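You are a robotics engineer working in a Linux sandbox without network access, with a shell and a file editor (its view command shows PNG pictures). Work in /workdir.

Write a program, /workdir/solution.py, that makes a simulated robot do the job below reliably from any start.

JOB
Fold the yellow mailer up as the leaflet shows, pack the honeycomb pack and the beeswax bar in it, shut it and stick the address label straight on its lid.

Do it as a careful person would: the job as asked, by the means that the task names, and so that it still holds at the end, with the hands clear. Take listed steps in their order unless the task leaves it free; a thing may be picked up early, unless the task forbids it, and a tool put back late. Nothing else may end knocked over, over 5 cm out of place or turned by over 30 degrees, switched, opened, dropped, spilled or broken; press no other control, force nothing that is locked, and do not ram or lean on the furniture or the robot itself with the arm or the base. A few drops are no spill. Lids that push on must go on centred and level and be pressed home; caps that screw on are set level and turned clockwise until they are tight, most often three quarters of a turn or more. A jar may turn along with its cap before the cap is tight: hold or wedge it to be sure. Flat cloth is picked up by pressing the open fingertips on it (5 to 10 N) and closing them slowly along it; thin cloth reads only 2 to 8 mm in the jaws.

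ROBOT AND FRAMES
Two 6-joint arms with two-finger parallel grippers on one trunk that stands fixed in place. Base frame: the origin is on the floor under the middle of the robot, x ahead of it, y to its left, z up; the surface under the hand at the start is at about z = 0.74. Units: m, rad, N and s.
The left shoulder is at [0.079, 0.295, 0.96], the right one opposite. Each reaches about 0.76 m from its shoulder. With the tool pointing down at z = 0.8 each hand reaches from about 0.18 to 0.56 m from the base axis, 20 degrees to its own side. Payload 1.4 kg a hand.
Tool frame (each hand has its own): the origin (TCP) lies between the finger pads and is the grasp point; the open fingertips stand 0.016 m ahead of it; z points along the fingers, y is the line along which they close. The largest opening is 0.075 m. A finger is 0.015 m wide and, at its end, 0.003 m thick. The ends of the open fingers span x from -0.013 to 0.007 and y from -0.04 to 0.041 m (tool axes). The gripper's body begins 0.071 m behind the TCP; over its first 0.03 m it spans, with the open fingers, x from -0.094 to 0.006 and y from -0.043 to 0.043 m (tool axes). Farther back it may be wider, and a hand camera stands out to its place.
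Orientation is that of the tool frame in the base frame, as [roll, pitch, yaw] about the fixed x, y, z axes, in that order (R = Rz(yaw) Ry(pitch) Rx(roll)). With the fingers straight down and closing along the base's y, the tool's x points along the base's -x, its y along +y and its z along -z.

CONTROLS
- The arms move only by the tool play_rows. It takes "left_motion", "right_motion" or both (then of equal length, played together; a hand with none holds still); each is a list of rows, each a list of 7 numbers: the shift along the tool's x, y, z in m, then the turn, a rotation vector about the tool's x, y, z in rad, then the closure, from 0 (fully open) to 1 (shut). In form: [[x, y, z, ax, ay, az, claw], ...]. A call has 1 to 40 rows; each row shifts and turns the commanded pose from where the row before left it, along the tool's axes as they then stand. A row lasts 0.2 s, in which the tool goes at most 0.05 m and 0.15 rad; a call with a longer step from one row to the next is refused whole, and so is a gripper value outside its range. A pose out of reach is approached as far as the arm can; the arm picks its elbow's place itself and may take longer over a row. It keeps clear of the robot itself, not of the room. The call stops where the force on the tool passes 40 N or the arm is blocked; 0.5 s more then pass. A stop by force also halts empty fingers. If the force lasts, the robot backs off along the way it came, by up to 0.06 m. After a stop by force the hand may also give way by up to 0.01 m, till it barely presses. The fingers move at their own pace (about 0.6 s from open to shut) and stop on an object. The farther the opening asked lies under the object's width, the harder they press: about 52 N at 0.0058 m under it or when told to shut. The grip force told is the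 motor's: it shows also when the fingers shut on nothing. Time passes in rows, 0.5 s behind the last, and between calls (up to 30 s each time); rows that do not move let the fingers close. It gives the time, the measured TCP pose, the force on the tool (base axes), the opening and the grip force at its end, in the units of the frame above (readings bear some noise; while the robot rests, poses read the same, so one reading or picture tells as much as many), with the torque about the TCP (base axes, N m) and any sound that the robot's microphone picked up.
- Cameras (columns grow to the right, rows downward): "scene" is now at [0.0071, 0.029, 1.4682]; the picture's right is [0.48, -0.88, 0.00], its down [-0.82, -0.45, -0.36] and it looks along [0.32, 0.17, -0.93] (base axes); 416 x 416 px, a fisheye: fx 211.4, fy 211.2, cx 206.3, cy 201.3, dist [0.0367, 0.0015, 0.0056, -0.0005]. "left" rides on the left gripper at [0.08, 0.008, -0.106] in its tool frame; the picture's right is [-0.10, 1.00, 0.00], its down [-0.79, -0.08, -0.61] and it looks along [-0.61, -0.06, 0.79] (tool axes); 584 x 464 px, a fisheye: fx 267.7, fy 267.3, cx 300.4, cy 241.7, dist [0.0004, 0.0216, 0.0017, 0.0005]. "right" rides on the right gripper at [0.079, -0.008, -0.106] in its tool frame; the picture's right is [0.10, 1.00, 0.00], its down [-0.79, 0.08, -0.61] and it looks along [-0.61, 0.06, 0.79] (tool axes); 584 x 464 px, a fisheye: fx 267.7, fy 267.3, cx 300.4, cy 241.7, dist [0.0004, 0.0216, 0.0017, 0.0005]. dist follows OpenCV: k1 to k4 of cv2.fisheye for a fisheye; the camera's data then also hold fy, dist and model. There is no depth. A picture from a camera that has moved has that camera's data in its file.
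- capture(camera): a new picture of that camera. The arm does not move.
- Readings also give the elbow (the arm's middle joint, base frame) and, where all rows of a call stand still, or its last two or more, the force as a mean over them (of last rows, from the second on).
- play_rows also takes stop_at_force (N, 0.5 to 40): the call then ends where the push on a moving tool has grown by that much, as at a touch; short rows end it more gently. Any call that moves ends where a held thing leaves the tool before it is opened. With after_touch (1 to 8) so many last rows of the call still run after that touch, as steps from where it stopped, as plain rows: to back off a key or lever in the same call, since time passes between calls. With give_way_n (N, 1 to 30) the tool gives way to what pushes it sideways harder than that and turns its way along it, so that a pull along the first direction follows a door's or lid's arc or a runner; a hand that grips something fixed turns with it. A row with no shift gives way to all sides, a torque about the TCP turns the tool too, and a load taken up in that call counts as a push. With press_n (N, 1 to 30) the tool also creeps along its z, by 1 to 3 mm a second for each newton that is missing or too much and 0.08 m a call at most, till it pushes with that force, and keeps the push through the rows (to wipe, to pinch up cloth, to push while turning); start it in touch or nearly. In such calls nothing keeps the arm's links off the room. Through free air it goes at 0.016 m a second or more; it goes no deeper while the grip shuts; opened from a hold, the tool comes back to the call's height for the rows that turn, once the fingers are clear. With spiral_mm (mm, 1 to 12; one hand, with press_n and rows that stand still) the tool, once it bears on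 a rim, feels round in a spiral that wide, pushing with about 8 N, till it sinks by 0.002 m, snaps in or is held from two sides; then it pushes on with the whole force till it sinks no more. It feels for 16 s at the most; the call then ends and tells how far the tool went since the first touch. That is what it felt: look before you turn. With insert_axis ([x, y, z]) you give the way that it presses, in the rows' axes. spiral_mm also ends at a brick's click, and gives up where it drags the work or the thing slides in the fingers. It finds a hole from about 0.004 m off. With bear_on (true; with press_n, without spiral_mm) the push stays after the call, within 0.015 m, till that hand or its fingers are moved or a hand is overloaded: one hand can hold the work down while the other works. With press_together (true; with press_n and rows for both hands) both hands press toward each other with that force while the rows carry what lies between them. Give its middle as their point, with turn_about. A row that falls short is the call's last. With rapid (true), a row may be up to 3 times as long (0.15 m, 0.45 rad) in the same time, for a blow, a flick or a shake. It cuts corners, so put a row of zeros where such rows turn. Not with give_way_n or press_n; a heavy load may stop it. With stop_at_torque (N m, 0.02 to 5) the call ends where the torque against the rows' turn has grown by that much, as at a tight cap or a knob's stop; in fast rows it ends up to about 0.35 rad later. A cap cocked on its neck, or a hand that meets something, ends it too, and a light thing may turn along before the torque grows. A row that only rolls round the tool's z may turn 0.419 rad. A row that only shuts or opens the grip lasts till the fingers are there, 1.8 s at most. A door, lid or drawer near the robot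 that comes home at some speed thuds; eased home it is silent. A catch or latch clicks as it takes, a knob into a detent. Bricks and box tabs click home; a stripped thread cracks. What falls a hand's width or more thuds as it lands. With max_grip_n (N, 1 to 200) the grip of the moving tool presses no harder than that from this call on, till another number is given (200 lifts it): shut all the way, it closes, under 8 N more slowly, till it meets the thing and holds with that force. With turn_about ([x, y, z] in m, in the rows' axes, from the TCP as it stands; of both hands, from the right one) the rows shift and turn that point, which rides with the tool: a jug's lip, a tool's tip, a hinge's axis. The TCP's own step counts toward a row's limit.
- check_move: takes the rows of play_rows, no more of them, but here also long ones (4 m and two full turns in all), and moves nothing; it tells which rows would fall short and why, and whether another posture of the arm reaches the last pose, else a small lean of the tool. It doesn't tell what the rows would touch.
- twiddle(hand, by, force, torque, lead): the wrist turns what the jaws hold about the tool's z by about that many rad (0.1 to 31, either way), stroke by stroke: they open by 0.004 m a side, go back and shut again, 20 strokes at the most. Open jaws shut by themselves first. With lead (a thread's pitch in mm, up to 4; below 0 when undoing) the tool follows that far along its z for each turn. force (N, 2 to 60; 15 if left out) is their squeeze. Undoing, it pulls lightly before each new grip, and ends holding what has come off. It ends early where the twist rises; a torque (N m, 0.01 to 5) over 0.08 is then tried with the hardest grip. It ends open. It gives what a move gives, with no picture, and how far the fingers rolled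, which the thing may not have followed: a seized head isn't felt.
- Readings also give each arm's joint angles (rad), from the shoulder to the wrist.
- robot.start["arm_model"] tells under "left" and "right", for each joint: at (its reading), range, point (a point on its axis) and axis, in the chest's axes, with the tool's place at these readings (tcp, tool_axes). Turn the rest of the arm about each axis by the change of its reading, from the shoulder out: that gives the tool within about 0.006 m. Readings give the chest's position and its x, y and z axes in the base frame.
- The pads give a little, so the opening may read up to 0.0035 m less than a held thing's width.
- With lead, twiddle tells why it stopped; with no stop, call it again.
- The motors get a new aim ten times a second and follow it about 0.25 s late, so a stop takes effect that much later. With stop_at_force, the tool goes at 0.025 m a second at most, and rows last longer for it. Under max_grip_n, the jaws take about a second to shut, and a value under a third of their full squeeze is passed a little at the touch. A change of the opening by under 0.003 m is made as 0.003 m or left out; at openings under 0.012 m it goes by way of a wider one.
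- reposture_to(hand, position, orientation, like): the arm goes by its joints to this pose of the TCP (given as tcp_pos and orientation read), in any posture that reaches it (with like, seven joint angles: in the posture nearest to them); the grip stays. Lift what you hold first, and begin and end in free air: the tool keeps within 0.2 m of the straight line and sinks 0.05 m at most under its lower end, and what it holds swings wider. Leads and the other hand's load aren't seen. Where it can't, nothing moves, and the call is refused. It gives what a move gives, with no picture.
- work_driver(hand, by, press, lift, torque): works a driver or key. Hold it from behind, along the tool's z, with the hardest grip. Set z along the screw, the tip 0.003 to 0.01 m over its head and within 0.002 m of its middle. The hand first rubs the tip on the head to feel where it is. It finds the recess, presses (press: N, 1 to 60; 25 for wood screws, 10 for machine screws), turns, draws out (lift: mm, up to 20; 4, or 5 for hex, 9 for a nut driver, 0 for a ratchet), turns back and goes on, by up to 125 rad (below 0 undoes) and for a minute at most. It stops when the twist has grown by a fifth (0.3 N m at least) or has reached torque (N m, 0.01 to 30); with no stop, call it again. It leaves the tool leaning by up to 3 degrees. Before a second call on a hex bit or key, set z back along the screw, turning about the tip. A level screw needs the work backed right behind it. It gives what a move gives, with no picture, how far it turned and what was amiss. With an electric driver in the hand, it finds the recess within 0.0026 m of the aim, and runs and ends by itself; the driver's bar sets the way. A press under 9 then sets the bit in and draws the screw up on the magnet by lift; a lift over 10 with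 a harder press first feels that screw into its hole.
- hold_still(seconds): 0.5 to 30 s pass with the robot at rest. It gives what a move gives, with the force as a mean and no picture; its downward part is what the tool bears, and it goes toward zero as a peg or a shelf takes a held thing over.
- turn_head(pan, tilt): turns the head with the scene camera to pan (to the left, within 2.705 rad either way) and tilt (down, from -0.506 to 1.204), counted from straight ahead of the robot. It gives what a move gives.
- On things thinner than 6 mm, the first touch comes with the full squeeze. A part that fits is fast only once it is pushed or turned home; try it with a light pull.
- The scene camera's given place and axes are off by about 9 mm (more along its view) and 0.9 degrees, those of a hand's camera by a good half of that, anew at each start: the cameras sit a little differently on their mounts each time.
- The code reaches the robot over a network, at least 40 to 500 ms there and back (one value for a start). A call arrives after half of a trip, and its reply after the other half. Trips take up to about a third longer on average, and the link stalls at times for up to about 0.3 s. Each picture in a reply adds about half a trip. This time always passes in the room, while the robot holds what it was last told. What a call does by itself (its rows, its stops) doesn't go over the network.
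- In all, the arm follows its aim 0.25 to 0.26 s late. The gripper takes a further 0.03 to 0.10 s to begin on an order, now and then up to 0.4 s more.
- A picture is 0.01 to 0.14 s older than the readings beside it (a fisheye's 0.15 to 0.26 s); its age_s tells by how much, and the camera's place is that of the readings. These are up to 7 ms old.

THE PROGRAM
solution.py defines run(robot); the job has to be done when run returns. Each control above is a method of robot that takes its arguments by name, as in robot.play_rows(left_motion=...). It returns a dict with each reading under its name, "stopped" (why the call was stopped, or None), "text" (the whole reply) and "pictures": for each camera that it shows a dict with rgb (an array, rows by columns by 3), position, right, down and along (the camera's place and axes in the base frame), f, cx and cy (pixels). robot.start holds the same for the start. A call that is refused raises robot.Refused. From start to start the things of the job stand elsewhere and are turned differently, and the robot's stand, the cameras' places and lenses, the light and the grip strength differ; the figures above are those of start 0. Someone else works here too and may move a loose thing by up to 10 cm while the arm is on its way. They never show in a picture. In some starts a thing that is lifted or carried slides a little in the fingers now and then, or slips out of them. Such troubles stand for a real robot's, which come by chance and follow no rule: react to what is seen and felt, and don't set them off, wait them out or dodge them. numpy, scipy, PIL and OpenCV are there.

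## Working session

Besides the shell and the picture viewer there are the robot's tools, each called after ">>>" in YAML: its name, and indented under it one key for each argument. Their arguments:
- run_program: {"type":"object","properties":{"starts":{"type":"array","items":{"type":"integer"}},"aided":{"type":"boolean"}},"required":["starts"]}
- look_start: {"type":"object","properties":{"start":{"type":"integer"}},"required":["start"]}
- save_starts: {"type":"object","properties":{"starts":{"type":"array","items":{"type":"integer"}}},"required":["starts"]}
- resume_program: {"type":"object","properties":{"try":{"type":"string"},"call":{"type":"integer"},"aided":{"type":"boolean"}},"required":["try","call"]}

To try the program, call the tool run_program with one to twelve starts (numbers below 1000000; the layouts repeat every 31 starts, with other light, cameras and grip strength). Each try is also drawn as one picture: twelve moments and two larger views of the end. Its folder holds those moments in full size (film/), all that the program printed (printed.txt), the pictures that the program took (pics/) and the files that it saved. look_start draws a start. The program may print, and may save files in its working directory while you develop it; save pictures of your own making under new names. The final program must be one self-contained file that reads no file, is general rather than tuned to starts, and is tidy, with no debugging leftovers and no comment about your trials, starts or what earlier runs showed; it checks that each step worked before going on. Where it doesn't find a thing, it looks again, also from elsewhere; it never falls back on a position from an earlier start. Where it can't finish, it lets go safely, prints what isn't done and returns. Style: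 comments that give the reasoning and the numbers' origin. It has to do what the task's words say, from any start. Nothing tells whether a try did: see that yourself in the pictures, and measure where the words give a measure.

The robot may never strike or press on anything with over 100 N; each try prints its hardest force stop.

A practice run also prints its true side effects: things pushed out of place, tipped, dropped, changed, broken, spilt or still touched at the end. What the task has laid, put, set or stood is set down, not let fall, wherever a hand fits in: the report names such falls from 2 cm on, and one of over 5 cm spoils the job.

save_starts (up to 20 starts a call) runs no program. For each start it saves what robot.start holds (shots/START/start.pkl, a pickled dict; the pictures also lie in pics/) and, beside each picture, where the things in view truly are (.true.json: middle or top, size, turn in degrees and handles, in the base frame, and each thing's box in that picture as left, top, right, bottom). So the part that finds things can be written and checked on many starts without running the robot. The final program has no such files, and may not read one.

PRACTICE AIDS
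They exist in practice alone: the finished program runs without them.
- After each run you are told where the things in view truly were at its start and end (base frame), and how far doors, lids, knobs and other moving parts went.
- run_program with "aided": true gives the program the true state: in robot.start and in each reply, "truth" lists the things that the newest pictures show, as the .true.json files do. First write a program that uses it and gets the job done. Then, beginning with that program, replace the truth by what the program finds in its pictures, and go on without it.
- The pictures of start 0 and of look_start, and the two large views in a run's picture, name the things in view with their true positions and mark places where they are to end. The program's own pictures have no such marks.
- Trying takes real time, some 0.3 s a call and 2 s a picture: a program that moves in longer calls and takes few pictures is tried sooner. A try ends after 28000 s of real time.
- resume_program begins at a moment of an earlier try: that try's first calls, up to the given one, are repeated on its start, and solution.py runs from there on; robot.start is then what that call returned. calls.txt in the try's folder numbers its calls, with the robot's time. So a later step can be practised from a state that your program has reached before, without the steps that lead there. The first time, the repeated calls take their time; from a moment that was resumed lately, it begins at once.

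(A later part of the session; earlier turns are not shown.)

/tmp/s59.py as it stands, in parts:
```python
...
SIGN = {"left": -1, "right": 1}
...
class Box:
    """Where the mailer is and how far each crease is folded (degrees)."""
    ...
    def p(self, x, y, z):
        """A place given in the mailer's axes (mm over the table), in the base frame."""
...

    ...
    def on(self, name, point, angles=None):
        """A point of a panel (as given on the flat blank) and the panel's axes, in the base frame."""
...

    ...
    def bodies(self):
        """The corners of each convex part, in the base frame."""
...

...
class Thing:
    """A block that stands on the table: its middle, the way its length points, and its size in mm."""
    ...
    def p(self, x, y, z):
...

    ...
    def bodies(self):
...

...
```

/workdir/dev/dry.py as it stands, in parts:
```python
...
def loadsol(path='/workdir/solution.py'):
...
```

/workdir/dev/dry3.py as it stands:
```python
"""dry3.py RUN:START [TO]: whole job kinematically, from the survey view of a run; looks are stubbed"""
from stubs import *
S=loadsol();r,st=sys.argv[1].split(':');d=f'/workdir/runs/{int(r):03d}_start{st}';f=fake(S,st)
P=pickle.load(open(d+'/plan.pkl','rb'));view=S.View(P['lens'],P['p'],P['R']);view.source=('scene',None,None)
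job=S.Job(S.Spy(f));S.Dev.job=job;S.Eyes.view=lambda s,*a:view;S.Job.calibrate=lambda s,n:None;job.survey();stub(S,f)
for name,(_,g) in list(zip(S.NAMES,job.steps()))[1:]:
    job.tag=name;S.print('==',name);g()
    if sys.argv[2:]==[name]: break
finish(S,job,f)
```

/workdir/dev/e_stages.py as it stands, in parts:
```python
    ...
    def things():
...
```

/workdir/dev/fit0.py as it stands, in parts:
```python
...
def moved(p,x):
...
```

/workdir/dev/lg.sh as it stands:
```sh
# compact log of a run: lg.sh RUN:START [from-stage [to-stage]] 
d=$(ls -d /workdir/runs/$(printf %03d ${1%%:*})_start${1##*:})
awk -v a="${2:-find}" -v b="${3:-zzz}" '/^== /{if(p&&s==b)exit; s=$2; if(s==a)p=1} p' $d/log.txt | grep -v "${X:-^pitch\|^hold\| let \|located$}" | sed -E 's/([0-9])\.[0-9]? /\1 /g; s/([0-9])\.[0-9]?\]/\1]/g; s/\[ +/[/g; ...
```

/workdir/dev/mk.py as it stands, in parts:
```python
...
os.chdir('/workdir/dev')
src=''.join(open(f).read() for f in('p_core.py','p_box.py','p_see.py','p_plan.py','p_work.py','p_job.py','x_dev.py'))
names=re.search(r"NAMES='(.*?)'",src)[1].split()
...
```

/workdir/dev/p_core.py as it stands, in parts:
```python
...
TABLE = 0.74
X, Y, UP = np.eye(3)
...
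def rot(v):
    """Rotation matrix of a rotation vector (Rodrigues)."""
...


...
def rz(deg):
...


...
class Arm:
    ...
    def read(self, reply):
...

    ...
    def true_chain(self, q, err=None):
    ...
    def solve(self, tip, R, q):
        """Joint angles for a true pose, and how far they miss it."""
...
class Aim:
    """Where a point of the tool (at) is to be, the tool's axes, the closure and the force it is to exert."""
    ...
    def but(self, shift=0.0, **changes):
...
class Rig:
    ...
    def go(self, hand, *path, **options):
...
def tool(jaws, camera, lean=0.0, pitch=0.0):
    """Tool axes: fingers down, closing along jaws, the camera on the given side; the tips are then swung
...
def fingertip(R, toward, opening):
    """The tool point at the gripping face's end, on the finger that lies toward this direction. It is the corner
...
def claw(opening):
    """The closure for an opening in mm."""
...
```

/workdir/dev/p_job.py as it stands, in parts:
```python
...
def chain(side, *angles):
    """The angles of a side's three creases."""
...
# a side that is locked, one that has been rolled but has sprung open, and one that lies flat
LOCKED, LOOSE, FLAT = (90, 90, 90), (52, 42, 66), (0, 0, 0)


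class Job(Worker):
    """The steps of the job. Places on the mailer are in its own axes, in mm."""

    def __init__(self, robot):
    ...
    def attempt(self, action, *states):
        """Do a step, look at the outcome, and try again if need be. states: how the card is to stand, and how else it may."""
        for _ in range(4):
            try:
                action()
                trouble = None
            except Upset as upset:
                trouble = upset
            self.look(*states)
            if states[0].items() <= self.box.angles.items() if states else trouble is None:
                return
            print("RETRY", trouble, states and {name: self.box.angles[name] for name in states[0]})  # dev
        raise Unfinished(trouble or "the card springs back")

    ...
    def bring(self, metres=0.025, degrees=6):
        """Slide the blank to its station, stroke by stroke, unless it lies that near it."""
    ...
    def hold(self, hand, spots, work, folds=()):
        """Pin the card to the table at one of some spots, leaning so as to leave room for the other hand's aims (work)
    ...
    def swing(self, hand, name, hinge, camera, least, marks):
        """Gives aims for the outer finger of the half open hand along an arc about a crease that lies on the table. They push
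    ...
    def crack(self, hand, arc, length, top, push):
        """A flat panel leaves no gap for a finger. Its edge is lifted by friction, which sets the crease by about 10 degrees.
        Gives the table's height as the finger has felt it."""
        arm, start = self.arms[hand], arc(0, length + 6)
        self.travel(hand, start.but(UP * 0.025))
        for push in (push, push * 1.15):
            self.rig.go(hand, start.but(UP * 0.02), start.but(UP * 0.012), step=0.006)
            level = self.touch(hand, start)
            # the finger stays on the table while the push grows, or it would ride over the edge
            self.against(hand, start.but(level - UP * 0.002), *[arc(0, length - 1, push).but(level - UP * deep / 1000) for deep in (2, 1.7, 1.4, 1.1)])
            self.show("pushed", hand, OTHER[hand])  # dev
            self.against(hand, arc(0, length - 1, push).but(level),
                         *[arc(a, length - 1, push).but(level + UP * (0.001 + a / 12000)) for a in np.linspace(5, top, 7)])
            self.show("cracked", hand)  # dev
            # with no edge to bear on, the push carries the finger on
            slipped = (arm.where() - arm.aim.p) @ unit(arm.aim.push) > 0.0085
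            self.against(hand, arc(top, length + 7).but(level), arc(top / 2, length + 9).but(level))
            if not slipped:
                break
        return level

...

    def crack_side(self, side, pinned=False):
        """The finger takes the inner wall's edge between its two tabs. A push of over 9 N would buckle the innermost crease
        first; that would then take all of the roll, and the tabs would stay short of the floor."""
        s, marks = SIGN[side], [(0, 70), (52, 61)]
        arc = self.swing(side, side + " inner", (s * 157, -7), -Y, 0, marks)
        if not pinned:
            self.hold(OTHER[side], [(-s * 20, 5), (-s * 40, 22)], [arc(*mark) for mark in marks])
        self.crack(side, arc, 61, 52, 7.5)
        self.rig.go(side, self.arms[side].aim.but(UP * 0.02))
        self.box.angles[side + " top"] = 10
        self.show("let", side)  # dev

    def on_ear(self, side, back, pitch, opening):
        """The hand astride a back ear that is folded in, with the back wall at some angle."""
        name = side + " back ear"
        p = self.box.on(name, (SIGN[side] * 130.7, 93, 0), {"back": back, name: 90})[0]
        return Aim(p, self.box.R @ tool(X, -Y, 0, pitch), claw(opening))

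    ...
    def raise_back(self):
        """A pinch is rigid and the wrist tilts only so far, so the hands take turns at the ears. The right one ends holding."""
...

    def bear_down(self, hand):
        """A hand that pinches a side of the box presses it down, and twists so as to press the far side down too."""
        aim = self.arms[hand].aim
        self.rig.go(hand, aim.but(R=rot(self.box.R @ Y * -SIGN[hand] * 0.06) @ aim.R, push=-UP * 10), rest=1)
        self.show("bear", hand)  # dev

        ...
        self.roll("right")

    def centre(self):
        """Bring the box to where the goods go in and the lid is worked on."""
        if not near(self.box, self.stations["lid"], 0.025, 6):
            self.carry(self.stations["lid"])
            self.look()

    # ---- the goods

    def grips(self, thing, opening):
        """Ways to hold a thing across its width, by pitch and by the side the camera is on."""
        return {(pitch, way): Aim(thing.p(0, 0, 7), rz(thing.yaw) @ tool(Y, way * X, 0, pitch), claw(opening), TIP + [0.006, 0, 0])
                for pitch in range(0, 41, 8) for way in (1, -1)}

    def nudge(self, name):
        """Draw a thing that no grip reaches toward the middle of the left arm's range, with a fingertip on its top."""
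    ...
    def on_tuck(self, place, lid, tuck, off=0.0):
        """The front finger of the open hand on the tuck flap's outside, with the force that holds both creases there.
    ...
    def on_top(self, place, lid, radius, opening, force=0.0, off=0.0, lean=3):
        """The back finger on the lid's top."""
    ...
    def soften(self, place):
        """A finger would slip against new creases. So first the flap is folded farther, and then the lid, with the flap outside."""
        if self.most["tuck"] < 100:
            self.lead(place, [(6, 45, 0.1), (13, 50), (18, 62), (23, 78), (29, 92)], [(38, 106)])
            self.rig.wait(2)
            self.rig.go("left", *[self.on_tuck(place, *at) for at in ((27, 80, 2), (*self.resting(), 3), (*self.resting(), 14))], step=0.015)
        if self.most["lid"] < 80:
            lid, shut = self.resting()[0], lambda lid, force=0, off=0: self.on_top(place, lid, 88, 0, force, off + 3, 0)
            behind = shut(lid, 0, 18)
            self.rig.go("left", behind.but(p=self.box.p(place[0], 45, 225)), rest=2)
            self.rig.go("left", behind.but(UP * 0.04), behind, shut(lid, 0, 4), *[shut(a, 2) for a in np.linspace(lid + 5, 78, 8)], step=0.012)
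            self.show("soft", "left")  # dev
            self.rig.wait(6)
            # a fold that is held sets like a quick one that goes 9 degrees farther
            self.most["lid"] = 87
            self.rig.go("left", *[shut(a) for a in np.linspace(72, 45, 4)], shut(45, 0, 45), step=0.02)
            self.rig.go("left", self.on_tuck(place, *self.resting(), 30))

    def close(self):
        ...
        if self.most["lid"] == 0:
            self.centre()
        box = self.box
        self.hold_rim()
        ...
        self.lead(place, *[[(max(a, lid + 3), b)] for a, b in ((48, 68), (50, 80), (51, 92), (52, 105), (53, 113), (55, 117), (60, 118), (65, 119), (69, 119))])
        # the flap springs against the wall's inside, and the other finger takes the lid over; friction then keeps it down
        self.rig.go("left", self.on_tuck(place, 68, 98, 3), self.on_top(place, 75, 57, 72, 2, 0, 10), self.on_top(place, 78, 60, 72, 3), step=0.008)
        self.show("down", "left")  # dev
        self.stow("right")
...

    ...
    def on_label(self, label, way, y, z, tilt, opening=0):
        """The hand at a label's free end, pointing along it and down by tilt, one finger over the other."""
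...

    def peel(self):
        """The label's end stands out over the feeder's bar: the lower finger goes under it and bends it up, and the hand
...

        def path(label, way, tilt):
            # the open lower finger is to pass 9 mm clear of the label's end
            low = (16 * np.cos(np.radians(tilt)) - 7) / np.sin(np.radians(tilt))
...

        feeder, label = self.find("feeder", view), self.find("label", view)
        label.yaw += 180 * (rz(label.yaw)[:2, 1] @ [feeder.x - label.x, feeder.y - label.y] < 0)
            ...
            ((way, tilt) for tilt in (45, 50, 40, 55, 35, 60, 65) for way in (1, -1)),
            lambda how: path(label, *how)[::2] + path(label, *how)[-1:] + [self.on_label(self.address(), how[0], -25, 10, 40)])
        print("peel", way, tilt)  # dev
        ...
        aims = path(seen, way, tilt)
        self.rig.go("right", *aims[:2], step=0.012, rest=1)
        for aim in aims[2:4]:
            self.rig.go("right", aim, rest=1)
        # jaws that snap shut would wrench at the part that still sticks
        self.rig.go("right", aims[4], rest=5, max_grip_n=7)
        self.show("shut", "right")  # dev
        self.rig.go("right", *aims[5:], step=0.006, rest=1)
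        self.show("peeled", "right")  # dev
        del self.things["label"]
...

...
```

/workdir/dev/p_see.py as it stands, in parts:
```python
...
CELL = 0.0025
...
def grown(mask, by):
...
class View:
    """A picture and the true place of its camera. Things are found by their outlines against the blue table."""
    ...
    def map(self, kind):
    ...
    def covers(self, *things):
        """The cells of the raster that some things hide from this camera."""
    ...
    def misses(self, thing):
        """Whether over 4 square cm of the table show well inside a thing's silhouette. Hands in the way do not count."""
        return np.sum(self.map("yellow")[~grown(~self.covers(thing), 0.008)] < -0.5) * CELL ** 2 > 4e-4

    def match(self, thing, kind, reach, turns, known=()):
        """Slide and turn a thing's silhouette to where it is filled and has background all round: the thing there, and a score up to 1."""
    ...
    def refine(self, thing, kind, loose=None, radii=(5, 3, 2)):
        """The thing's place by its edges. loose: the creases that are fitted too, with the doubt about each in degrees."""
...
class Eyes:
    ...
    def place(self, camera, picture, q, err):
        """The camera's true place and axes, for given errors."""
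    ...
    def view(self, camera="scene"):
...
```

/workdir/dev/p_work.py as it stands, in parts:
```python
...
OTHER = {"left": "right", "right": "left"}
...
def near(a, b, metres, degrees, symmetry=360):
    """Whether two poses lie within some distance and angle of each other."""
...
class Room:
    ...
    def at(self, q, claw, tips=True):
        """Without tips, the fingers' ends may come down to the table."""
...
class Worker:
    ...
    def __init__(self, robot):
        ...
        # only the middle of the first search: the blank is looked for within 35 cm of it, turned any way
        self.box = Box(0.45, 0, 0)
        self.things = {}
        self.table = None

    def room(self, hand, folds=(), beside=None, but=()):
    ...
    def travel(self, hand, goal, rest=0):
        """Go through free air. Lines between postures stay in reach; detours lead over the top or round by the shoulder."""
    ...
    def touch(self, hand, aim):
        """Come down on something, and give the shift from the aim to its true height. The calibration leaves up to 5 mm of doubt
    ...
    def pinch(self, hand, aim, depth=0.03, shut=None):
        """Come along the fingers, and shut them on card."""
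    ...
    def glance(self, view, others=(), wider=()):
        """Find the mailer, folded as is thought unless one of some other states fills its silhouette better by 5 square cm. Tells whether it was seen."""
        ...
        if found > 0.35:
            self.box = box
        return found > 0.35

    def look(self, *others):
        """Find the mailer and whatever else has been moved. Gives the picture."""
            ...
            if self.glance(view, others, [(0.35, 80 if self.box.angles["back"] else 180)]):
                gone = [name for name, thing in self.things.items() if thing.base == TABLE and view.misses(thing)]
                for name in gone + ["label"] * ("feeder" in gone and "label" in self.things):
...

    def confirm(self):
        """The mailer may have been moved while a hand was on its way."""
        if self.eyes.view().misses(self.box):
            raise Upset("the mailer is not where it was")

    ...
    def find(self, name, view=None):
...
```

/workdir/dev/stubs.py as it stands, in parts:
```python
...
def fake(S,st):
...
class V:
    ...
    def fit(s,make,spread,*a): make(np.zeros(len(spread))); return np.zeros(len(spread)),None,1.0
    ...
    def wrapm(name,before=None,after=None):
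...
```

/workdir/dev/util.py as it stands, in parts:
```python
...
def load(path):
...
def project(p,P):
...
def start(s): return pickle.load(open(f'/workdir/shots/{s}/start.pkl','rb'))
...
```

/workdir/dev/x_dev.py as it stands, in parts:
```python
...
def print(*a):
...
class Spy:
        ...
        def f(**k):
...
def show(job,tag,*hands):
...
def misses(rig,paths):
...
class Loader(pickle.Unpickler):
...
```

View /workdir/runs/060_start27/pics/550_right.png

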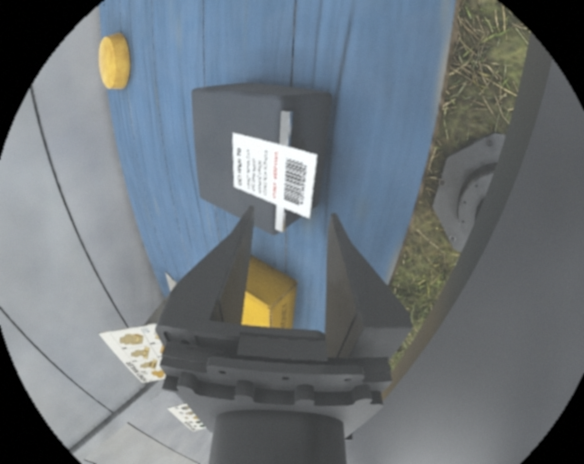

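```bash
cd /workdir/dev; cat stubs.py | head -50; cat util.py | head -30
```

```text
import sys,os,pickle,time,io,zlib,numpy as np
sys.path.insert(0,'/workdir/dev')
from dry import *
from scipy.spatial import cKDTree
def fake(S,st):
    f=Fake(S,pickle.load(open(f'/workdir/shots/{int(st)%31}/start.pkl','rb')))
    f.r.update(left_finger_force=0,right_finger_force=0);pr=f.play_rows;f.held=0
    def play(**k):
        o=pr(**k);o['heard']='click' if k.get('max_grip_n')==7 else None
        for h in S.HANDS:
            a=f.a[h]
            if o[h+'_grip_width']<1e-4 and hasattr(a,'last') and abs(a.last.p[1])<0.5 : o[h+'_grip_width']=f.held if h=='left' and f.held else 0.002*f.pinched[h]
        return o
    f.play_rows=play;f.pinched=dict(left=0,right=0);return f
class V:
    source=('scene',)
    def fit(s,make,spread,*a): make(np.zeros(len(spread))); return np.zeros(len(spread)),None,1.0
    def misses(s,t): return False
    def agreement(s,box): return box.angles['lid']
def stub(S,f):
    S.Eyes.view=lambda s,*a:V();S.Job.calibrate=lambda s,n:None
    S.Job.locate=lambda s,view,box,*a,**k:(box,1.0);S.Job.spot=lambda s,v,n,r:s.things[n].at(s.things[n].x,s.things[n].y,s.things[n].yaw)
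    def wrapm(name,before=None,after=None):
        g=getattr(S.Job,name)
        def w(s,*a,**k):
            if before: before(*a)
            o=g(s,*a,**k)
            if after: after(*a)
            return o
        setattr(S.Job,name,w)
    wrapm('take',lambda n,goal,o:setattr(f,'held',goal.size[1]/1000-0.002));wrapm('shift',None,lambda *a:setattr(f,'held',0))
    wrapm('pinch',lambda h,*a:f.pinched.update({h:1}));wrapm('let_go',lambda h,*a:f.pinched.update({h:0}))
def finish(S,job,f):
    print('time',round(f.t),'calls',f.n)
    pickle.dump(dict(rec=S.Dev.rec,err={h:a.err for h,a in job.arms.items()}),open('rec.pkl','wb'))
    worst={}
    for r in S.Dev.rec:
        P=[job.arms[h].shape(r['q'][h],1-r['w'][h]/0.075) for h in S.HANDS]
        d=min(cKDTree(P[0]).query(P[1],distance_upper_bound=.1)[0].min(),.1);t=min(cKDTree(S.TRUNK).query(np.vstack(P),distance_upper_bound=.1)[0].min(),.1)
        worst[r['tag']]=np.minimum(worst.get(r['tag'],1),[d,t])
    print('hands/trunk',' '.join(f'{k}:{v[0]*1000:.0f}/{v[1]*1000:.0f}' for k,v in worst.items()))
    print(os.popen('grep "^==\\|reach\\|tight\\|stations\\|RETRY" log.txt | cut -c1-110 | sed "s/np.float64//g"').read().replace('\n','; '))
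import json,pickle,numpy as np,cv2
from PIL import Image
def load(path):
    j=json.load(open(path.replace('.png','.json')))
    p={k:(np.array(v) if isinstance(v,list) else v) for k,v in j.items()}
    p['rgb']=np.array(Image.open(path).convert('RGB'))
    return p
def project(p,P):
    P=np.asarray(P,float)
    d=P-p['position']
    x=d@p['right'];y=d@p['down'];z=d@p['along']
    r=np.hypot(x,y);th=np.arctan2(r,z);k=p['dist'];t2=th*th
    td=th*(1+t2*(k[0]+t2*(k[1]+t2*(k[2]+t2*k[3]))))
    s=td/np.maximum(r,1e-9)
    return np.stack([p['cx']+p['f']*x*s,p['cy']+p['fy']*y*s],-1)
def ray(p,uv):
    uv=np.asarray(uv,float)
    x=(uv[...,0]-p['cx'])/p['f'];y=(uv[...,1]-p['cy'])/p['fy']
    td=np.hypot(x,y);th=td.copy();k=p['dist']
    for _ in range(10):
        t2=th*th
        th=td/(1+t2*(k[0]+t2*(k[1]+t2*(k[2]+t2*k[3]))))
    s=np.sin(th)/np.maximum(td,1e-9)
    return (x*s)[...,None]*p['right']+(y*s)[...,None]*p['down']+np.cos(th)[...,None]*p['along']
def hit(p,uv,z):
    r=ray(p,uv);t=(z-p['position'][2])/r[...,2]
    return p['position']+r*t[...,None]
def rect(p,o,ex,ey,w,h,res):
    u,v=np.meshgrid((np.arange(w)-w/2)*res,(np.arange(h)-h/2)*res)
    P=np.array(o)+u[...,None]*np.array(ex)+v[...,None]*np.array(ey)
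```

```bash
cd /workdir/dev; cat > t_label.py <<'E'
from stubs import *
from util import load
import glob,cv2
from PIL import Image
S=loadsol();np.set_printoptions(precision=1,suppress=True)
ims=[]
for st in sys.argv[2:]:
    d=f'/workdir/runs/{int(sys.argv[1]):03d}_start{st}';f=fake(S,st)
    raw=pickle.load(open(f'{d}/state_label.pkl','rb'));L=S.Loader(io.BytesIO(zlib.decompress(raw['data'])));L.robot=S.Spy(f);D=L.load();job=D['job']
    arm=job.arms['right']
    pic=load(sorted(glob.glob(d+'/pics/*_right.png'))[-1])
    Rc=Rot.from_matrix(np.c_[pic['right'],pic['down'],pic['along']]).as_matrix()
    p0=load(d+'/pics/000_right.png');s0=pickle.load(open(f'/workdir/shots/{int(st)%31}/start.pkl','rb'))
    R0=Rot.from_euler('xyz',s0['right_orientation']).as_matrix();off=R0.T@(p0['position']-s0['right_tcp_pos']);M=R0.T@Rot.from_matrix(np.c_[p0['right'],p0['down'],p0['along']]).as_matrix()
    R=Rc@M.T;p=pic['position']-R@off;err=arm.err;arm.err=np.zeros(18);q,miss=arm.solve(p+R@S.TIP,R,arm.q_home);arm.err=err
    v=S.View(pic,*job.eyes.place('right',pic,q,err));v.source=('right',)
    lab=job.things['label'];t,_=v.match(lab,'white',0.04,range(-8,9,4));t,fo=v.refine(t,'white',radii=(12,7,4,2))
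    mk=lambda x:S.Thing(t.x+x[0],t.y+x[1],t.yaw+x[2],t.size,t.base+x[3]).bodies()
    x,H,fo2=v.fit(mk,[.01,.01,8,.01],'white',(7,4,2,2))
    x2,H2,fo3=v.fit(lambda x:[(b-t.p(0,0,0))@S.rot([x[4],x[5],0]).T+t.p(0,0,0) for b in mk(x)],[.01,.01,8,.01,.05,.05],'white',(7,4,2,2))
    print(st,'q',np.degrees(q),'found',round(fo,2),round(fo2,2),'dx dy dyaw dz',x*[1e3,1e3,1,1e3],'sd',np.sqrt(np.diag(np.linalg.inv(H)))*[1e3,1e3,1,1e3],'6dof',x2*[1e3,1e3,1,1e3,57,57])
    tip,Rt=arm.true_chain(q)[:2];tip=tip+Rt@S.TIP
    im=cv2.resize(pic['rgb'],None,fx=2,fy=2,interpolation=cv2.INTER_CUBIC)
    for sgn in(-1,1):
        for xx in(-6,6):
            for yy in (22,25):
                a=v.project(tip+Rt@np.array([xx,sgn*yy,0])/1000);cv2.circle(im,tuple(np.int32(((a+.5)*2-.5)*16)),16,(255,0,0),-1,cv2.LINE_AA,4)
    ims.append(im[200:520,420:760])
Image.fromarray(np.vstack([np.hstack(ims[:3]),np.hstack(ims[3:6])])).save('/workdir/v.png')
E
python3 t_label.py 60 27 8 3 7 10 19
```

```text
27 q [ 50.3 -19.7 156.2  22.5 117.6 -43.1] found 0.98 0.97 dx dy dyaw dz [-0.7 -0.5  0.   0.9] sd [1.3 0.9 0.3 1.8] 6dof [ 0.2  0.1 -0.1 -0.2 -0.2 -0.4]
8 q [ 41.2 -18.4 151.5  24.4 101.6 -68.4] found 0.93 0.93 dx dy dyaw dz [ 0.  0.  0. -0.] sd [0.5 0.9 0.2 1.4] 6dof [ 0.3  0.5 -0.1 -0.8 -0.3 -0.3]
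3 q [ 24.1  -4.9 157.2 -15.5 102.5 -77.3] found 0.97 0.96 dx dy dyaw dz [-1.4 -1.3 -0.1  1.8] sd [1.3 1.2 0.3 1.6] 6dof [ 0.3  0.1 -0.4 -0.1 -0.1 -0.8]
7 q [ 19.3 -36.5 166.   15.2  92.5 -84.9] found 0.97 0.97 dx dy dyaw dz [-0.2 -0.2  0.   0.3] sd [0.8 1.  0.2 1.5] 6dof [ 0.3  0.4 -0.1 -0.5 -0.4 -0.4]
10 q [ 18.6 -24.2 170.4 -11.1  91.8 -84.6] found 0.98 0.98 dx dy dyaw dz [-1.9 -2.1 -0.1  2.4] sd [1.4 1.5 0.3 1.7] 6dof [-0.8 -1.1 -0.3  1.2 -0.3 -0.6]
19 q [ -14.5  -26.7  170.5   -4.2   73.5 -108.3] found 0.98 0.97 dx dy dyaw dz [-1.3 -1.2 -0.   1.5] sd [1.7 1.4 0.3 1.8] 6dof [-0.3 -0.4 -0.3  0.5 -0.4 -0.5]
```

View /workdir/v.png

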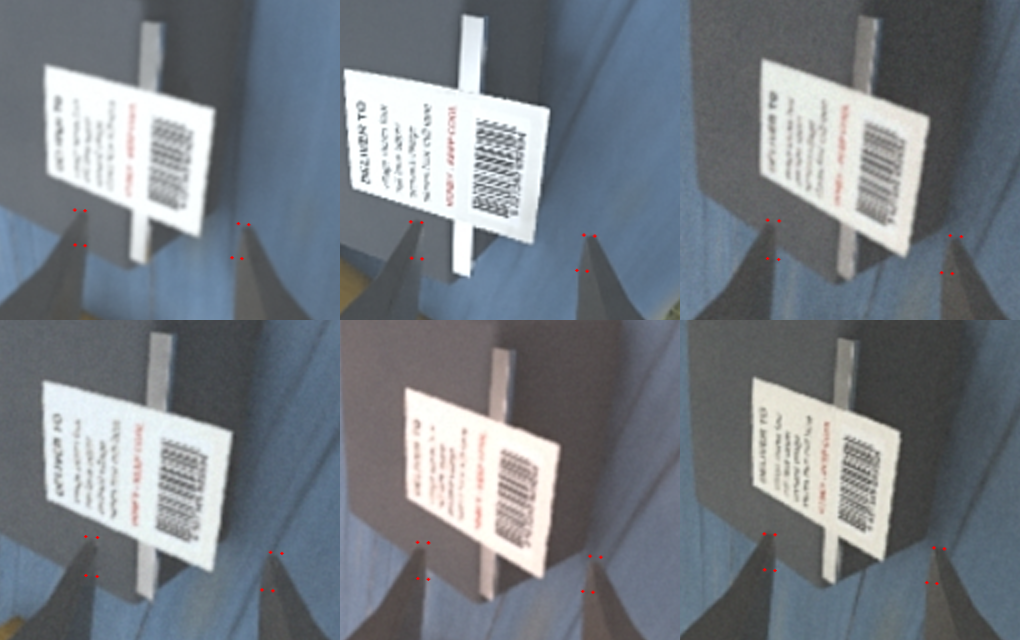

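```bash
cd /workdir/dev; cat > t_label2.py <<'E'
from stubs import *
import re
S=loadsol();np.set_printoptions(precision=1,suppress=True)
for st in sys.argv[2:]:
    d=f'/workdir/runs/{int(sys.argv[1]):03d}_start{st}';f=fake(S,st)
    raw=pickle.load(open(f'{d}/state_label.pkl','rb'));L=S.Loader(io.BytesIO(zlib.decompress(raw['data'])));L.robot=S.Spy(f);D=L.load();job=D['job']
    arm=job.arms['right'];rec=pickle.load(open(d+'/rec.pkl','rb'))['rec'];log=open(d+'/log.txt').read().split('== label')[1]
    t=D['things']['label'];lab=S.Thing(*t['centre'][:2],t['yaw'],(50,80,.2),.8155)
    if S.rz(lab.yaw)[0,1]<0: lab.yaw+=180
    k=int(re.search(r'(\d+) shut',log)[1]);print(st,t)
    for r in rec[k-4:k+2]:
        p,R=arm.true_chain(r['q']['right'])[:2];tip=p+R@S.TIP;n=R[:,1]*np.sign(R[2,1]);w=r['w']['right']
        loc=lambda p:S.rz(lab.yaw).T@(p-lab.p(0,0,0))*1000
        print('  lower',loc(tip-n*w/2),'upper',loc(tip+n*w/2),'w',w,'z',S.rz(lab.yaw).T@R[:,2]*10)
E
python3 t_label2.py 60 27 7 8 3
```

```text
27 {'name': 'address label', 'centre': [np.float64(0.321), np.float64(-0.2135), 0.815], 'size': [0.05, 0.08, 0.0], 'yaw': np.float64(-90.3), 'tilt': 0, 'foot_top_z': [0.815, 0.816]}
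  lower [ -3.5 -70.2  22.7] upper [ -2.6 -33.6  47.9] w 0.0445 z [ 0.1  5.7 -8.2]
  lower [ -0.4 -46.7  -8.3] upper [  0.1 -10.3  17.3] w 0.0445 z [ 0.1  5.8 -8.2]
  lower [ -1.  -36.8   2.2] upper [ -0.7 -19.2  14.6] w 0.0216 z [ 0.1  5.7 -8.2]
  lower [ -0.5 -29.4  11. ] upper [ -0.3 -19.2  18.2] w 0.0125 z [ 0.1  5.7 -8.2]
  lower [ -1.3 -24.5  14.9] upper [ -1.3 -24.5  14.9] w 0.0 z [ 0.   5.7 -8.2]
  lower [ -2.3 -35.7  89.9] upper [ -2.3 -35.7  89.9] w 0.0 z [-0.   5.7 -8.2]
7 {'name': 'address label', 'centre': [np.float64(0.3463), np.float64(-0.2604), 0.815], 'size': [0.05, 0.08, 0.0], 'yaw': np.float64(-75.3), 'tilt': 0, 'foot_top_z': [0.815, 0.816]}
  lower [ -0.7 -68.7  20.7] upper [ -0.3 -33.   45.5] w 0.0434 z [ 0.1  5.7 -8.2]
  lower [  2.9 -46.7 -11.7] upper [  3.  -11.   13.1] w 0.0434 z [ 0.   5.7 -8.2]
  lower [  3.2 -36.1  -0.9] upper [  3.3 -18.5  11.6] w 0.0216 z [ 0.   5.8 -8.2]
  lower [  2.5 -28.9   8.6] upper [  2.5 -19.5  15.3] w 0.0115 z [ 0.   5.8 -8.2]
  lower [  2.4 -22.4  13.7] upper [  2.4 -21.9  14. ] w 0.0006 z [ 0.   5.8 -8.1]
  lower [  1.7 -33.7  88.1] upper [  1.7 -33.5  88.2] w 0.0003 z [-0.   5.8 -8.2]
8 {'name': 'address label', 'centre': [np.float64(0.3316), np.float64(-0.1951), 0.815], 'size': [0.05, 0.08, 0.0], 'yaw': np.float64(-73.3), 'tilt': 0, 'foot_top_z': [0.815, 0.816]}
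  lower [ -3.9 -64.2  24.1] upper [ -3.6 -24.4  42.5] w 0.0438 z [-0.   4.2 -9.1]
  lower [  0.5 -48.4 -11.7] upper [ 0.6 -8.7  6.7] w 0.0438 z [ 0.   4.2 -9.1]
  lower [ -0.7 -35.9   1.7] upper [ -0.7 -16.1  10.9] w 0.0218 z [-0.   4.2 -9.1]
  lower [ -0.5 -28.5  10. ] upper [ -0.4 -17.9  15. ] w 0.0118 z [ 0.   4.3 -9. ]
  lower [ -0.4 -21.2  13.8] upper [ -0.4 -20.8  14.1] w 0.0005 z [ 0.   4.4 -9. ]
  lower [ -0.7 -33.2  86.9] upper [ -0.7 -32.8  87.1] w 0.0005 z [-0.   4.3 -9. ]
3 {'name': 'address label', 'centre': [np.float64(0.4401), np.float64(-0.2289), 0.815], 'size': [0.05, 0.08, 0.0], 'yaw': np.float64(-80.6), 'tilt': 0, 'foot_top_z': [0.815, 0.816]}
  lower [ -1.  -66.5  18.2] upper [ -0.9 -35.1  49.3] w 0.0442 z [-0.   7.  -7.1]
  lower [  1.8 -42.3 -10.5] upper [  1.7 -10.9  20.6] w 0.0442 z [-0.   7.  -7.1]
  lower [  1.2 -35.4  -2.8] upper [  1.1 -19.3  12.8] w 0.0224 z [-0.   6.9 -7.2]
  lower [  0.  -25.9   9. ] upper [ -0.1 -17.2  17.7] w 0.0123 z [-0.1  7.1 -7.1]
  lower [  0.5 -25.5  10.9] upper [  0.5 -25.2  11.1] w 0.0003 z [-0.1  7.  -7.2]
  lower [  0.1 -31.2  90.7] upper [  0.1 -31.   90.9] w 0.0003 z [-0.1  7.1 -7.1]
```

```bash
cd /workdir/dev; for s in 3 7 8 19 27; do echo "#### $s"; W=150 ./lg.sh 60:$s close close | grep "soft\|(48\|(55\|(60\|(65\|(69\|down\|home\|shut?" | sed -E 's/ M\([^)]*\)//; s/ w[0-9]+ g[0-9]+//'; grep -h "wing" /workdir/runs/060_start$s/log.txt | grep -o "[LR]w=[0-9]*" | tr '\n' ' '; echo; done;  grep -h "wing" /workdir/runs/060_start10/log.txt | grep -o "[LR]w=[0-9]*" | tr '\n' ' '
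```

```text
#### 3
357 soft l:[-5 -26 82] lag[-0 -0 0] F[0 4 1] lid=73 tuck=60
362 lead (48, 68) [0 0 0] l:[-4 -60 122] lag[0 1 2] F[0 -0 3] lid=46 tuck=67 Ri=96
367 lead (55, 117) [0 -2 0] l:[-5 -41 88] lag[-0 2 1] F[-0 -6 3] lid=56 tuck=116
368 lead (60, 118) [0 -2 0] l:[-5 -41 80] lag[-1 3 3] F[0 -2 4] lid=61 tuck=119
369 lead (65, 119) [1 -3 0] l:[-5 -43 70] lag[-1 3 1] F[-1 -2 4] lid=66
370 lead (69, 119) [1 -3 0] l:[-5 -43 64] lag[-2 3 2] F[-1 -2 3] back=89 lid=70
371 down l:[-6 -0 72] lag[-1 -1 -0] F[-1 -2 3] lid=75 tuck=100
374 home l:[-7 -9 56] lag[-2 -2 -4] F[0 2 4] back=91 lid=89 tuck=90
shut? 314.75815 134.03589
Rw=165 Rw=96 Lw=166 Lw=96 
#### 7
306 soft l:[-6 -24 79] lag[-1 1 -2] F[-1 2 2] lid=75 tuck=58
311 lead (48, 68) [0 0 0] l:[-4 -60 119] lag[0 1 -1] F[-0 -0 2] lid=48 tuck=67
316 lead (55, 117) [0 -2 0] l:[-5 -41 85] lag[-0 3 -1] F[-0 -6 2] lid=57 tuck=114
317 lead (60, 118) [0 -2 0] l:[-5 -42 76] lag[-0 3 -0] F[-0 -3 4] lid=62 tuck=115
318 lead (65, 119) [0 -3 0] l:[-5 -42 69] lag[-0 4 1] F[-1 -4 3] lid=66
319 lead (69, 119) [0 -3 0] l:[-5 -42 62] lag[-1 5 1] F[0 -3 3] lid=70 tuck=118
320 down l:[-6 4 70] lag[-1 4 -2] F[-0 -0 1] lid=76 tuck=100
323 home l:[-8 -5 55] lag[-3 1 -5] F[0 1 5] lid=91 tuck=89
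shut? 324.98813 118.93585
Rw=166 Rw=96 Lw=167 Rw=95 Lw=97 
#### 8
380 soft l:[-6 -24 82] lag[-1 2 0] F[0 3 1] lid=73 tuck=60
385 lead (48, 68) [0 0 0] l:[-4 -59 121] lag[0 2 1] F[0 -2 2] lid=46 tuck=67
390 lead (55, 117) [-0 -5 0] l:[-5 -42 88] lag[-0 5 1] F[-0 -3 3] lid=55 tuck=112
391 lead (60, 118) [-0 -5 0] l:[-5 -41 79] lag[0 6 1] F[1 -1 3] lid=60 tuck=116
392 lead (65, 119) [-0 -6 0] l:[-4 -42 70] lag[0 7 2] F[0 -2 2] back=90 lid=65
393 lead (69, 119) [-0 -6 0] l:[-4 -43 63] lag[0 7 2] F[-0 -2 2] lid=69
394 down l:[-5 4 73] lag[-0 3 -0] F[-1 -1 1] lid=75 tuck=100
397 home l:[-9 -7 55] lag[-4 -0 -4] F[1 2 5] front=89 back=91 lid=91 tuck=89
shut? 318.69196 180.0238
Rw=166 Rw=97 Lw=166 Lw=97 
#### 19
290 soft l:[-5 -25 79] lag[-0 0 -2] F[-1 0 3] lid=75 tuck=61
295 lead (48, 68) [0 0 0] l:[-3 -61 120] lag[1 0 -0] F[-0 -0 1] lid=47 tuck=68
300 lead (55, 117) [-0 -1 0] l:[-5 -41 85] lag[-0 1 -1] F[-2 -8 1] lid=58 tuck=116
301 lead (60, 118) [-0 -1 0] l:[-5 -41 76] lag[-0 3 -0] F[-0 -3 2] lid=62 tuck=120
302 lead (65, 119) [0 -2 0] l:[-5 -42 67] lag[-0 3 -0] F[-1 -2 2] back=89 lid=68
303 lead (69, 119) [0 -3 0] l:[-4 -42 61] lag[0 4 0] F[-1 -2 3] lid=70
304 down l:[-4 4 70] lag[0 4 -2] F[1 1 2] lid=76 tuck=100
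307 home l:[-5 -4 55] lag[-0 2 -4] F[1 2 7] back=91 lid=91 tuck=89
shut? 316.38324 116.60748
Rw=166 Rw=96 Lw=166 Lw=97 
#### 27
354 soft l:[-4 -24 81] lag[0 1 0] F[-1 1 4] lid=73 tuck=59 Rt=94 Ri=87
359 lead (48, 68) [0 0 0] l:[-3 -60 120] lag[1 1 -0] F[-0 -0 2] lid=47 tuck=69
364 lead (55, 117) [-3 -4 0] l:[-4 -41 87] lag[4 4 0] F[-0 -4 3] lid=57 tuck=113
365 lead (60, 118) [-4 -4 0] l:[-4 -41 78] lag[4 6 0] F[1 -4 3] lid=62 tuck=117
366 lead (65, 119) [-4 -5 0] l:[-4 -42 71] lag[5 6 2] F[0 -3 3] back=89 lid=66
367 lead (69, 119) [-4 -6 0] l:[-4 -42 64] lag[5 7 2] F[0 -3 3] lid=69
368 down l:[-3 3 72] lag[1 2 -0] F[-1 -2 4] front=90 lid=75 tuck=100
371 home l:[-6 -6 56] lag[-1 0 -4] F[1 2 5] back=91 lid=91 tuck=89
shut? 333.50305 168.85455
Rw=166 Rw=97 Lw=168 Lw=98 
Rw=166 Rw=97 Lw=163 Lw=95 
```

```bash
cd /workdir/dev; mkdir -p old/60; cp p_*.py x_dev.py old/60/; python3 - <<'E'
import re
def sub(f,a,b):
    s=open(f).read(); assert s.count(a)==1,(f,a,s.count(a)); open(f,'w').write(s.replace(a,b))
J='p_job.py'
sub(J,'''LOCKED, LOOSE, FLAT = (90, 90, 90), (52, 42, 66), (0, 0, 0)
''','''LOCKED, LOOSE, FLAT = (90, 90, 90), (52, 42, 66), (0, 0, 0)
# How a side is curled up: x and z of the inner fingertip, the hand's lean and its opening. The tip lifts the edge and goes up the
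# outer wall. Over the top the jaws open, so that it rides down the inner wall while the outer finger keeps the outer wall upright.
CURL = [(205, 19, 35, 0), (194, 34, 35, 0), (178, 47, 35, 0), (150, 66, 38, 0), (120, 77, 40, 15), (98, 78, 40, 35),
        (79, 73, 40, 50), (64, 62, 40, 52), (60, 48, 30, 46), (59, 34, 15, 42), (61, 24, 0, 39), (73, 15, 0, 27)]
''')
sub(J,'''        for push in (push, push * 1.15):
''','''        for push, deep in ((push, 0.002), (push * 1.15, 0.0035), (push * 1.15, 0.005)):
''')
sub(J,'''start.but(level - UP * 0.002), *[arc(0, length - 1, push).but(level - UP * deep / 1000) for deep in (2, 1.7, 1.4, 1.1)])''',
'''start.but(level - UP * deep), *[arc(0, length - 1, push).but(level - UP * deep * part) for part in (1, 0.85, 0.7, 0.55)])''')
s=open(J).read()
a=s.index('    def crack_side(');b=s.index('    def on_ear(')
s=s[:a]+'''    def crack_side(self, side, spots, work=()):
        """The finger takes the inner wall's edge between its two tabs. A push of over 9 N would buckle the innermost crease
        first; that would then take all of the roll, and the tabs would stay short of the floor."""
        marks = [(0, 70), (52, 61)]
        arc = self.swing(side, side + " inner", (SIGN[side] * 157, -7), -Y, 0, marks)
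        self.hold(OTHER[side], spots, [*work] + [arc(*mark) for mark in marks])
        if self.box.angles[side + " top"] == 0:
            self.crack(side, arc, 61, 52, 7.5)
            self.rig.go(side, self.arms[side].aim.but(UP * 0.02))
            self.box.angles[side + " top"] = 10
            self.show("let", side)  # dev

'''+s[b:]
a=s.index('    def bear_down(');b=s.index('    # ---- the goods')
s=s[:a]+'''    def on_side(self, side, x, z, lean, opening):
        box, s = self.box, SIGN[side]
        R = box.R @ tool(-s * X, -Y, lean, 30)
        return Aim(box.p(s * x, -14, z), R, claw(opening), fingertip(R, box.R @ (-s * X), opening))

    def roll(self, side):
        """Curl a side's three panels up and over the ears, and squeeze them till the tabs click into the floor's slots."""
        self.glance(self.eyes.view())
        arm, aim, clicks = self.arms[side], partial(self.on_side, side), self.rig.clicks
        self.travel(side, aim(232, 34, 35, 0))
        self.rig.go(side, aim(229, 14, 35, 0), step=0.008)
        # the edge stands only 6 to 10 mm high, so the fingertips skim the table; their lowest corner is 1.7 mm under the aim
        level = self.touch(side, aim(229, 1.7, 35, 0))
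        self.rig.go(side, aim(228, 3, 35, 0).but(level), aim(212, 3, 35, 0).but(level), step=0.008)
        self.show("under", side)  # dev
        for part in (CURL[:3], CURL[3:7], CURL[7:]):  # dev
            self.rig.go(side, *[aim(*at) for at in part], step=0.008); self.show(str(part[-1][:2]), side)  # dev
        #final self.rig.go(side, *[aim(*at) for at in CURL], step=0.008)
        for z in (10, 8, 8):
            # only a pinch low down brings the tabs over the slots; three layers of card then read under 10.5 mm
            self.rig.go(side, aim(76, z + 1, 0, 26), aim(94.5, z, 0, 0), step=0.004, rest=3, max_grip_n=200)
            self.show("shut", side)  # dev
            if 0.005 < arm.width < 0.0105:
                # a light grip lets the fingers slide, and they wipe the inner wall down into the slots
                self.rig.go(side, aim(94.5, z, 0, 0), rest=2, max_grip_n=7)
                self.rig.go(side, aim(94.5, 4, 0, 0).but(push=arm.aim.R[:, 2] * 18), step=0.004, rest=2)
                self.show("wiped", side)  # dev
                self.rig.go(side, aim(94.5, 6, 0, 0))
            if self.rig.clicks > clicks or arm.width < 0.005:
                break
        self.box.angles.update(chain(side, *(LOCKED if self.rig.clicks > clicks else FLAT if arm.width < 0.005 else LOOSE)))
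        self.rig.go(side, aim(82, 7, 0, 25), rest=2, max_grip_n=200)
        self.rig.go(side, aim(82, 75, 0, 25), rest=1)

    def left_wall(self):
        """The back wall would spring back, so it is held till the left side has locked its ear in."""
        self.bring()
        if self.box.angles["left top"] == 0:
            self.crack_side("left", [(20, 5), (40, 22)])
            self.look()
        self.raise_back()
        # the hand on the ear presses the box down, and twists so as to press the far side down too
        grip = self.arms["right"].aim
        self.rig.go("right", grip.but(R=rot(self.box.R @ Y * -0.06) @ grip.R, push=-UP * 10), rest=1)
        self.show("bear", "right")  # dev
        self.roll("left")

    def slide(self, station, metres, degrees):
        """Unless the box is that near a station, pinch its left wall and slide it there."""
        goal, on_wall = self.stations[station], lambda box: Aim(box.p(-94.5, -20, 34), box.R @ tool(X, -Y, 0, 30), claw(35))
        if not near(self.box, goal, metres, degrees):
            self.pinch("left", on_wall(self.box), 0.045)
            self.rig.go("left", on_wall(goal).but(claw=1), step=0.012, turn=0.05, rest=1)
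            self.box = self.box.at(goal.x, goal.y, goal.yaw)
            self.show("carried", "left")  # dev
            self.look()

    def right_wall(self):
        """The hand needs more room for this than for the flat work, so the box may first have to get away from the feeder."""
        self.slide("roll", 0.012, 3)
        self.crack_side("right", [(-20, -5), (-40, -5)], [self.on_side("right", *at) for at in CURL])
        self.roll("right")

    def centre(self):
        """Bring the box to where the goods go in and the lid is worked on."""
        self.slide("lid", 0.025, 6)

'''+s[b:]
open(J,'w').write(s)
sub(J,'''*[shut(a, 2) for a in np.linspace(lid + 5, 78, 8)]''','''*[shut(a, 2.3) for a in np.linspace(lid + 5, 85, 9)]''')
sub(J,'''            # a fold that is held sets like a quick one that goes 9 degrees farther
            self.most["lid"] = 87
            self.rig.go("left", *[shut(a) for a in np.linspace(72, 45, 4)], shut(45, 0, 45), step=0.02)''',
'''            # the soft arm stays 4 degrees short, and a fold that is held sets like a quick one that goes 9 degrees farther
            self.most["lid"] = 90
            self.rig.go("left", *[shut(a) for a in np.linspace(78, 48, 4)], shut(48, 0, 45), step=0.02)''')
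sub(J,'''        # the flap springs against the wall's inside, and the other finger takes the lid over; friction then keeps it down
        self.rig.go("left", self.on_tuck(place, 68, 98, 3), self.on_top(place, 75, 57, 72, 2, 0, 10), self.on_top(place, 78, 60, 72, 3), step=0.008)
''','''        # The jaws narrow till the back finger bears on the lid, so the flap's end is under the wall's rim even if the front one has slid.
        last, R = self.arms["left"].aim, box.R @ tool(Y, -X, 12, place[1])
        self.rig.go("left", *[last.but(R=R, claw=claw(opening), at=fingertip(R, box.R @ -Y, opening)) for opening in np.linspace(68, 50, 6)], rest=1)
        self.show("cupped", "left")  # dev
        # the flap then springs against the wall's inside, and friction keeps it down
        self.rig.go("left", *[self.on_top(place, 77, 57, opening, 3, 0, 10) for opening in (55, 61, 67, 72)], self.on_top(place, 79, 60, 72, 3), step=0.008)
''')
s=open(J).read()
a=s.index('            # the open lower finger is to pass 9 mm');b=s.index('        feeder, label = self.find("feeder"')
s=s[:a]+'''            s, c = np.sin(np.radians(tilt)), np.cos(np.radians(tilt))
            lower = lambda y, z, opening: self.on_label(label, way, y + s * opening / 2, z + c * opening / 2, tilt, opening)
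            # The lower fingertip passes 9 mm clear of the label's end, goes level under it, and then round the bar, 24 mm from that end.
            start = lower(-40 - (9 - 10 * c) / s, -10, 44)
            curl = np.r_[np.linspace((deeper - 31, -10, 44), (deeper - 29, 1, 28), 5), np.linspace((deeper - 29, 1, 28), (-23, 11, 12), 5)[1:]]
            return [start.but(-start.R[:, 2] * 0.04), start] + [lower(*at) for at in (*curl, (-20, 14, 0), (-23, 28, 0), (-30, 50, 0), (-30, 90, 0))]

'''+s[b:]
open(J,'w').write(s)
sub(J,'    def peel(self):','    def peel(self, deeper):')
sub(J,'path(label, *how)[::2] + path(label, *how)[-1:] + [','[path(label, *how)[k] for k in (0, 1, 2, 11, 14)] + [')
sub(J,'''        self.rig.go("right", *aims[:2], step=0.012, rest=1)
        for aim in aims[2:4]:
            self.rig.go("right", aim, rest=1)
        # jaws that snap shut would wrench at the part that still sticks
        self.rig.go("right", aims[4], rest=5, max_grip_n=7)
        self.show("shut", "right")  # dev
        self.rig.go("right", *aims[5:], step=0.006, rest=1)
''','''        self.rig.go("right", *aims[:2], step=0.012, rest=1)
        self.rig.go("right", aims[2], step=0.005, rest=1)
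        self.rig.go("right", *aims[3:11], rest=1)
        # jaws that snap shut would wrench at the part that still sticks
        self.rig.go("right", aims[11], rest=5, max_grip_n=7)
        self.show("shut", "right")  # dev
        self.rig.go("right", *aims[12:], step=0.006, rest=1)
''')
sub(J,'''        for _ in range(4):
            try:
                if not len(self.arms["right"].load):
                    way = self.peel()''','''        for deeper in (0, 3, -3, 6, 0):
            try:
                if not len(self.arms["right"].load):
                    way = self.peel(deeper)''')
# confirm against the last look
sub('p_see.py','''        """Whether over 4 square cm of the table show well inside a thing's silhouette. Hands in the way do not count."""
        return np.sum(self.map("yellow")[~grown(~self.covers(thing), 0.008)] < -0.5) * CELL ** 2 > 4e-4''',
'''        """How much of the table shows well inside a thing's silhouette, in square cm. Hands in the way do not count."""
        return np.sum(self.map("yellow")[~grown(~self.covers(thing), 0.008)] < -0.5) * CELL ** 2 * 1e4''')
W='p_work.py'
sub(W,'''        self.box = Box(0.45, 0, 0)
''','''        self.box = Box(0.45, 0, 0)
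        # the part of its silhouette that the mailer left unfilled at the last look, in square cm
        self.misfit = 0.0
''')
sub(W,'''            self.box = box
        return found > 0.35''','''            self.box, self.misfit = box, view.misses(box)
        return found > 0.35''')
sub(W,'thing.base == TABLE and view.misses(thing)]','thing.base == TABLE and view.misses(thing) > 4]')
sub(W,'''    def confirm(self):
        """The mailer may have been moved while a hand was on its way."""
        if self.eyes.view().misses(self.box):
''','''    def moved(self):
        """The mailer may have been moved while a hand was on its way."""
        return self.eyes.view().misses(self.box) > self.misfit + 4

    def confirm(self):
        if self.moved():
''')
sub(J,'        if self.eyes.view().misses(self.box):\n','        if self.moved():\n')
E
sed -i 's/def misses(s,t): return False/def misses(s,t): return 0/' stubs.py
python3 mk.py find label; for s in 2 27 8 10; do python3 dry3.py 60:$s 2>&1 | tail -3; done
```

```text
  File "/workdir/solution.py", line 1118, in attempt
    raise Unfinished(trouble or "the card springs back")
sol.Unfinished: the card springs back
  File "/workdir/solution.py", line 1118, in attempt
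    raise Unfinished(trouble or "the card springs back")
sol.Unfinished: the card springs back
  File "/workdir/solution.py", line 1118, in attempt
    raise Unfinished(trouble or "the card springs back")
sol.Unfinished: the card springs back
  File "/workdir/solution.py", line 1118, in attempt
    raise Unfinished(trouble or "the card springs back")
sol.Unfinished: the card springs back
```

```bash
cd /workdir/dev; python3 - <<'E'
s=open('stubs.py').read()
s=s.replace("    wrapm('pinch',","    wrapm('roll',lambda h,*a:f.pinched.update({h:4}),lambda h,*a:f.pinched.update({h:0}))\n    wrapm('pinch',")
open('stubs.py','w').write(s)
E
for s in 2 27 8 10; do python3 dry3.py 60:$s 2>&1 | tail -2; grep -A12 "== rr" log.txt | grep hold; done
```

```text
hands/trunk :68/100 bring:100/100 rbe:41/100 front:38/51 lfe:44/100 lbe:43/100 rfe:37/100 lr:34/94 rr:39/59 pack:100/67 rw:85/100 lw:85/100 tuck:100/67 close:39/100 label:28/38
stations [((0.41), (0.005)), ((0.415), (0.005)), ((0.41), np; == bring; tight left 0.3; == rbe; == front; == lfe; == lbe; == rfe; tight left 0.63; == lr; == rr; tight left 0.76; == pack; tight left 0.78; tight left 0.72; == rw; == lw; == tuck; == close; == label; 
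    raise Unfinished(f"the {name} could not be moved")
sol.Unfinished: the pack could not be moved
hands/trunk :100/100 bring:100/50 rbe:50/100 front:49/36 lfe:44/100 lbe:43/100 rfe:28/100 lr:29/61 rr:19/47 pack:100/47 rw:85/100 lw:85/100 tuck:100/59 close:39/100 label:28/25
stations [((0.39), (0.125)), ((0.39), (0.24)), ((0.39), np.f; == bring; == rbe; == front; == lfe; == lbe; == rfe; tight left 0.58; == lr; == rr; tight left 0.48; tight travel left 0.87 0.95; == pack; tight left 0.78; tight left 0.72; == rw; == lw; == tuck; == close; == label; 
hands/trunk :100/100 bring:100/100 rbe:41/100 front:38/41 lfe:44/100 lbe:43/100 rfe:26/100 lr:27/81 rr:19/47 pack:100/47 rw:85/100 lw:85/100 tuck:100/59 close:39/100 label:28/25
stations [((0.4), (0.065)), ((0.39), (0.175)), ((0.39), np.f; == bring; == rbe; == front; == lfe; == lbe; == rfe; tight left 0.6; == lr; == rr; tight left 0.48; == pack; tight left 0.78; tight left 0.72; == rw; == lw; == tuck; == close; == label; grep: log.txt: No such file or directory
grep: log.txt: No such file or directory
grep: log.txt: No such file or directory
grep: log.txt: No such file or directory
```

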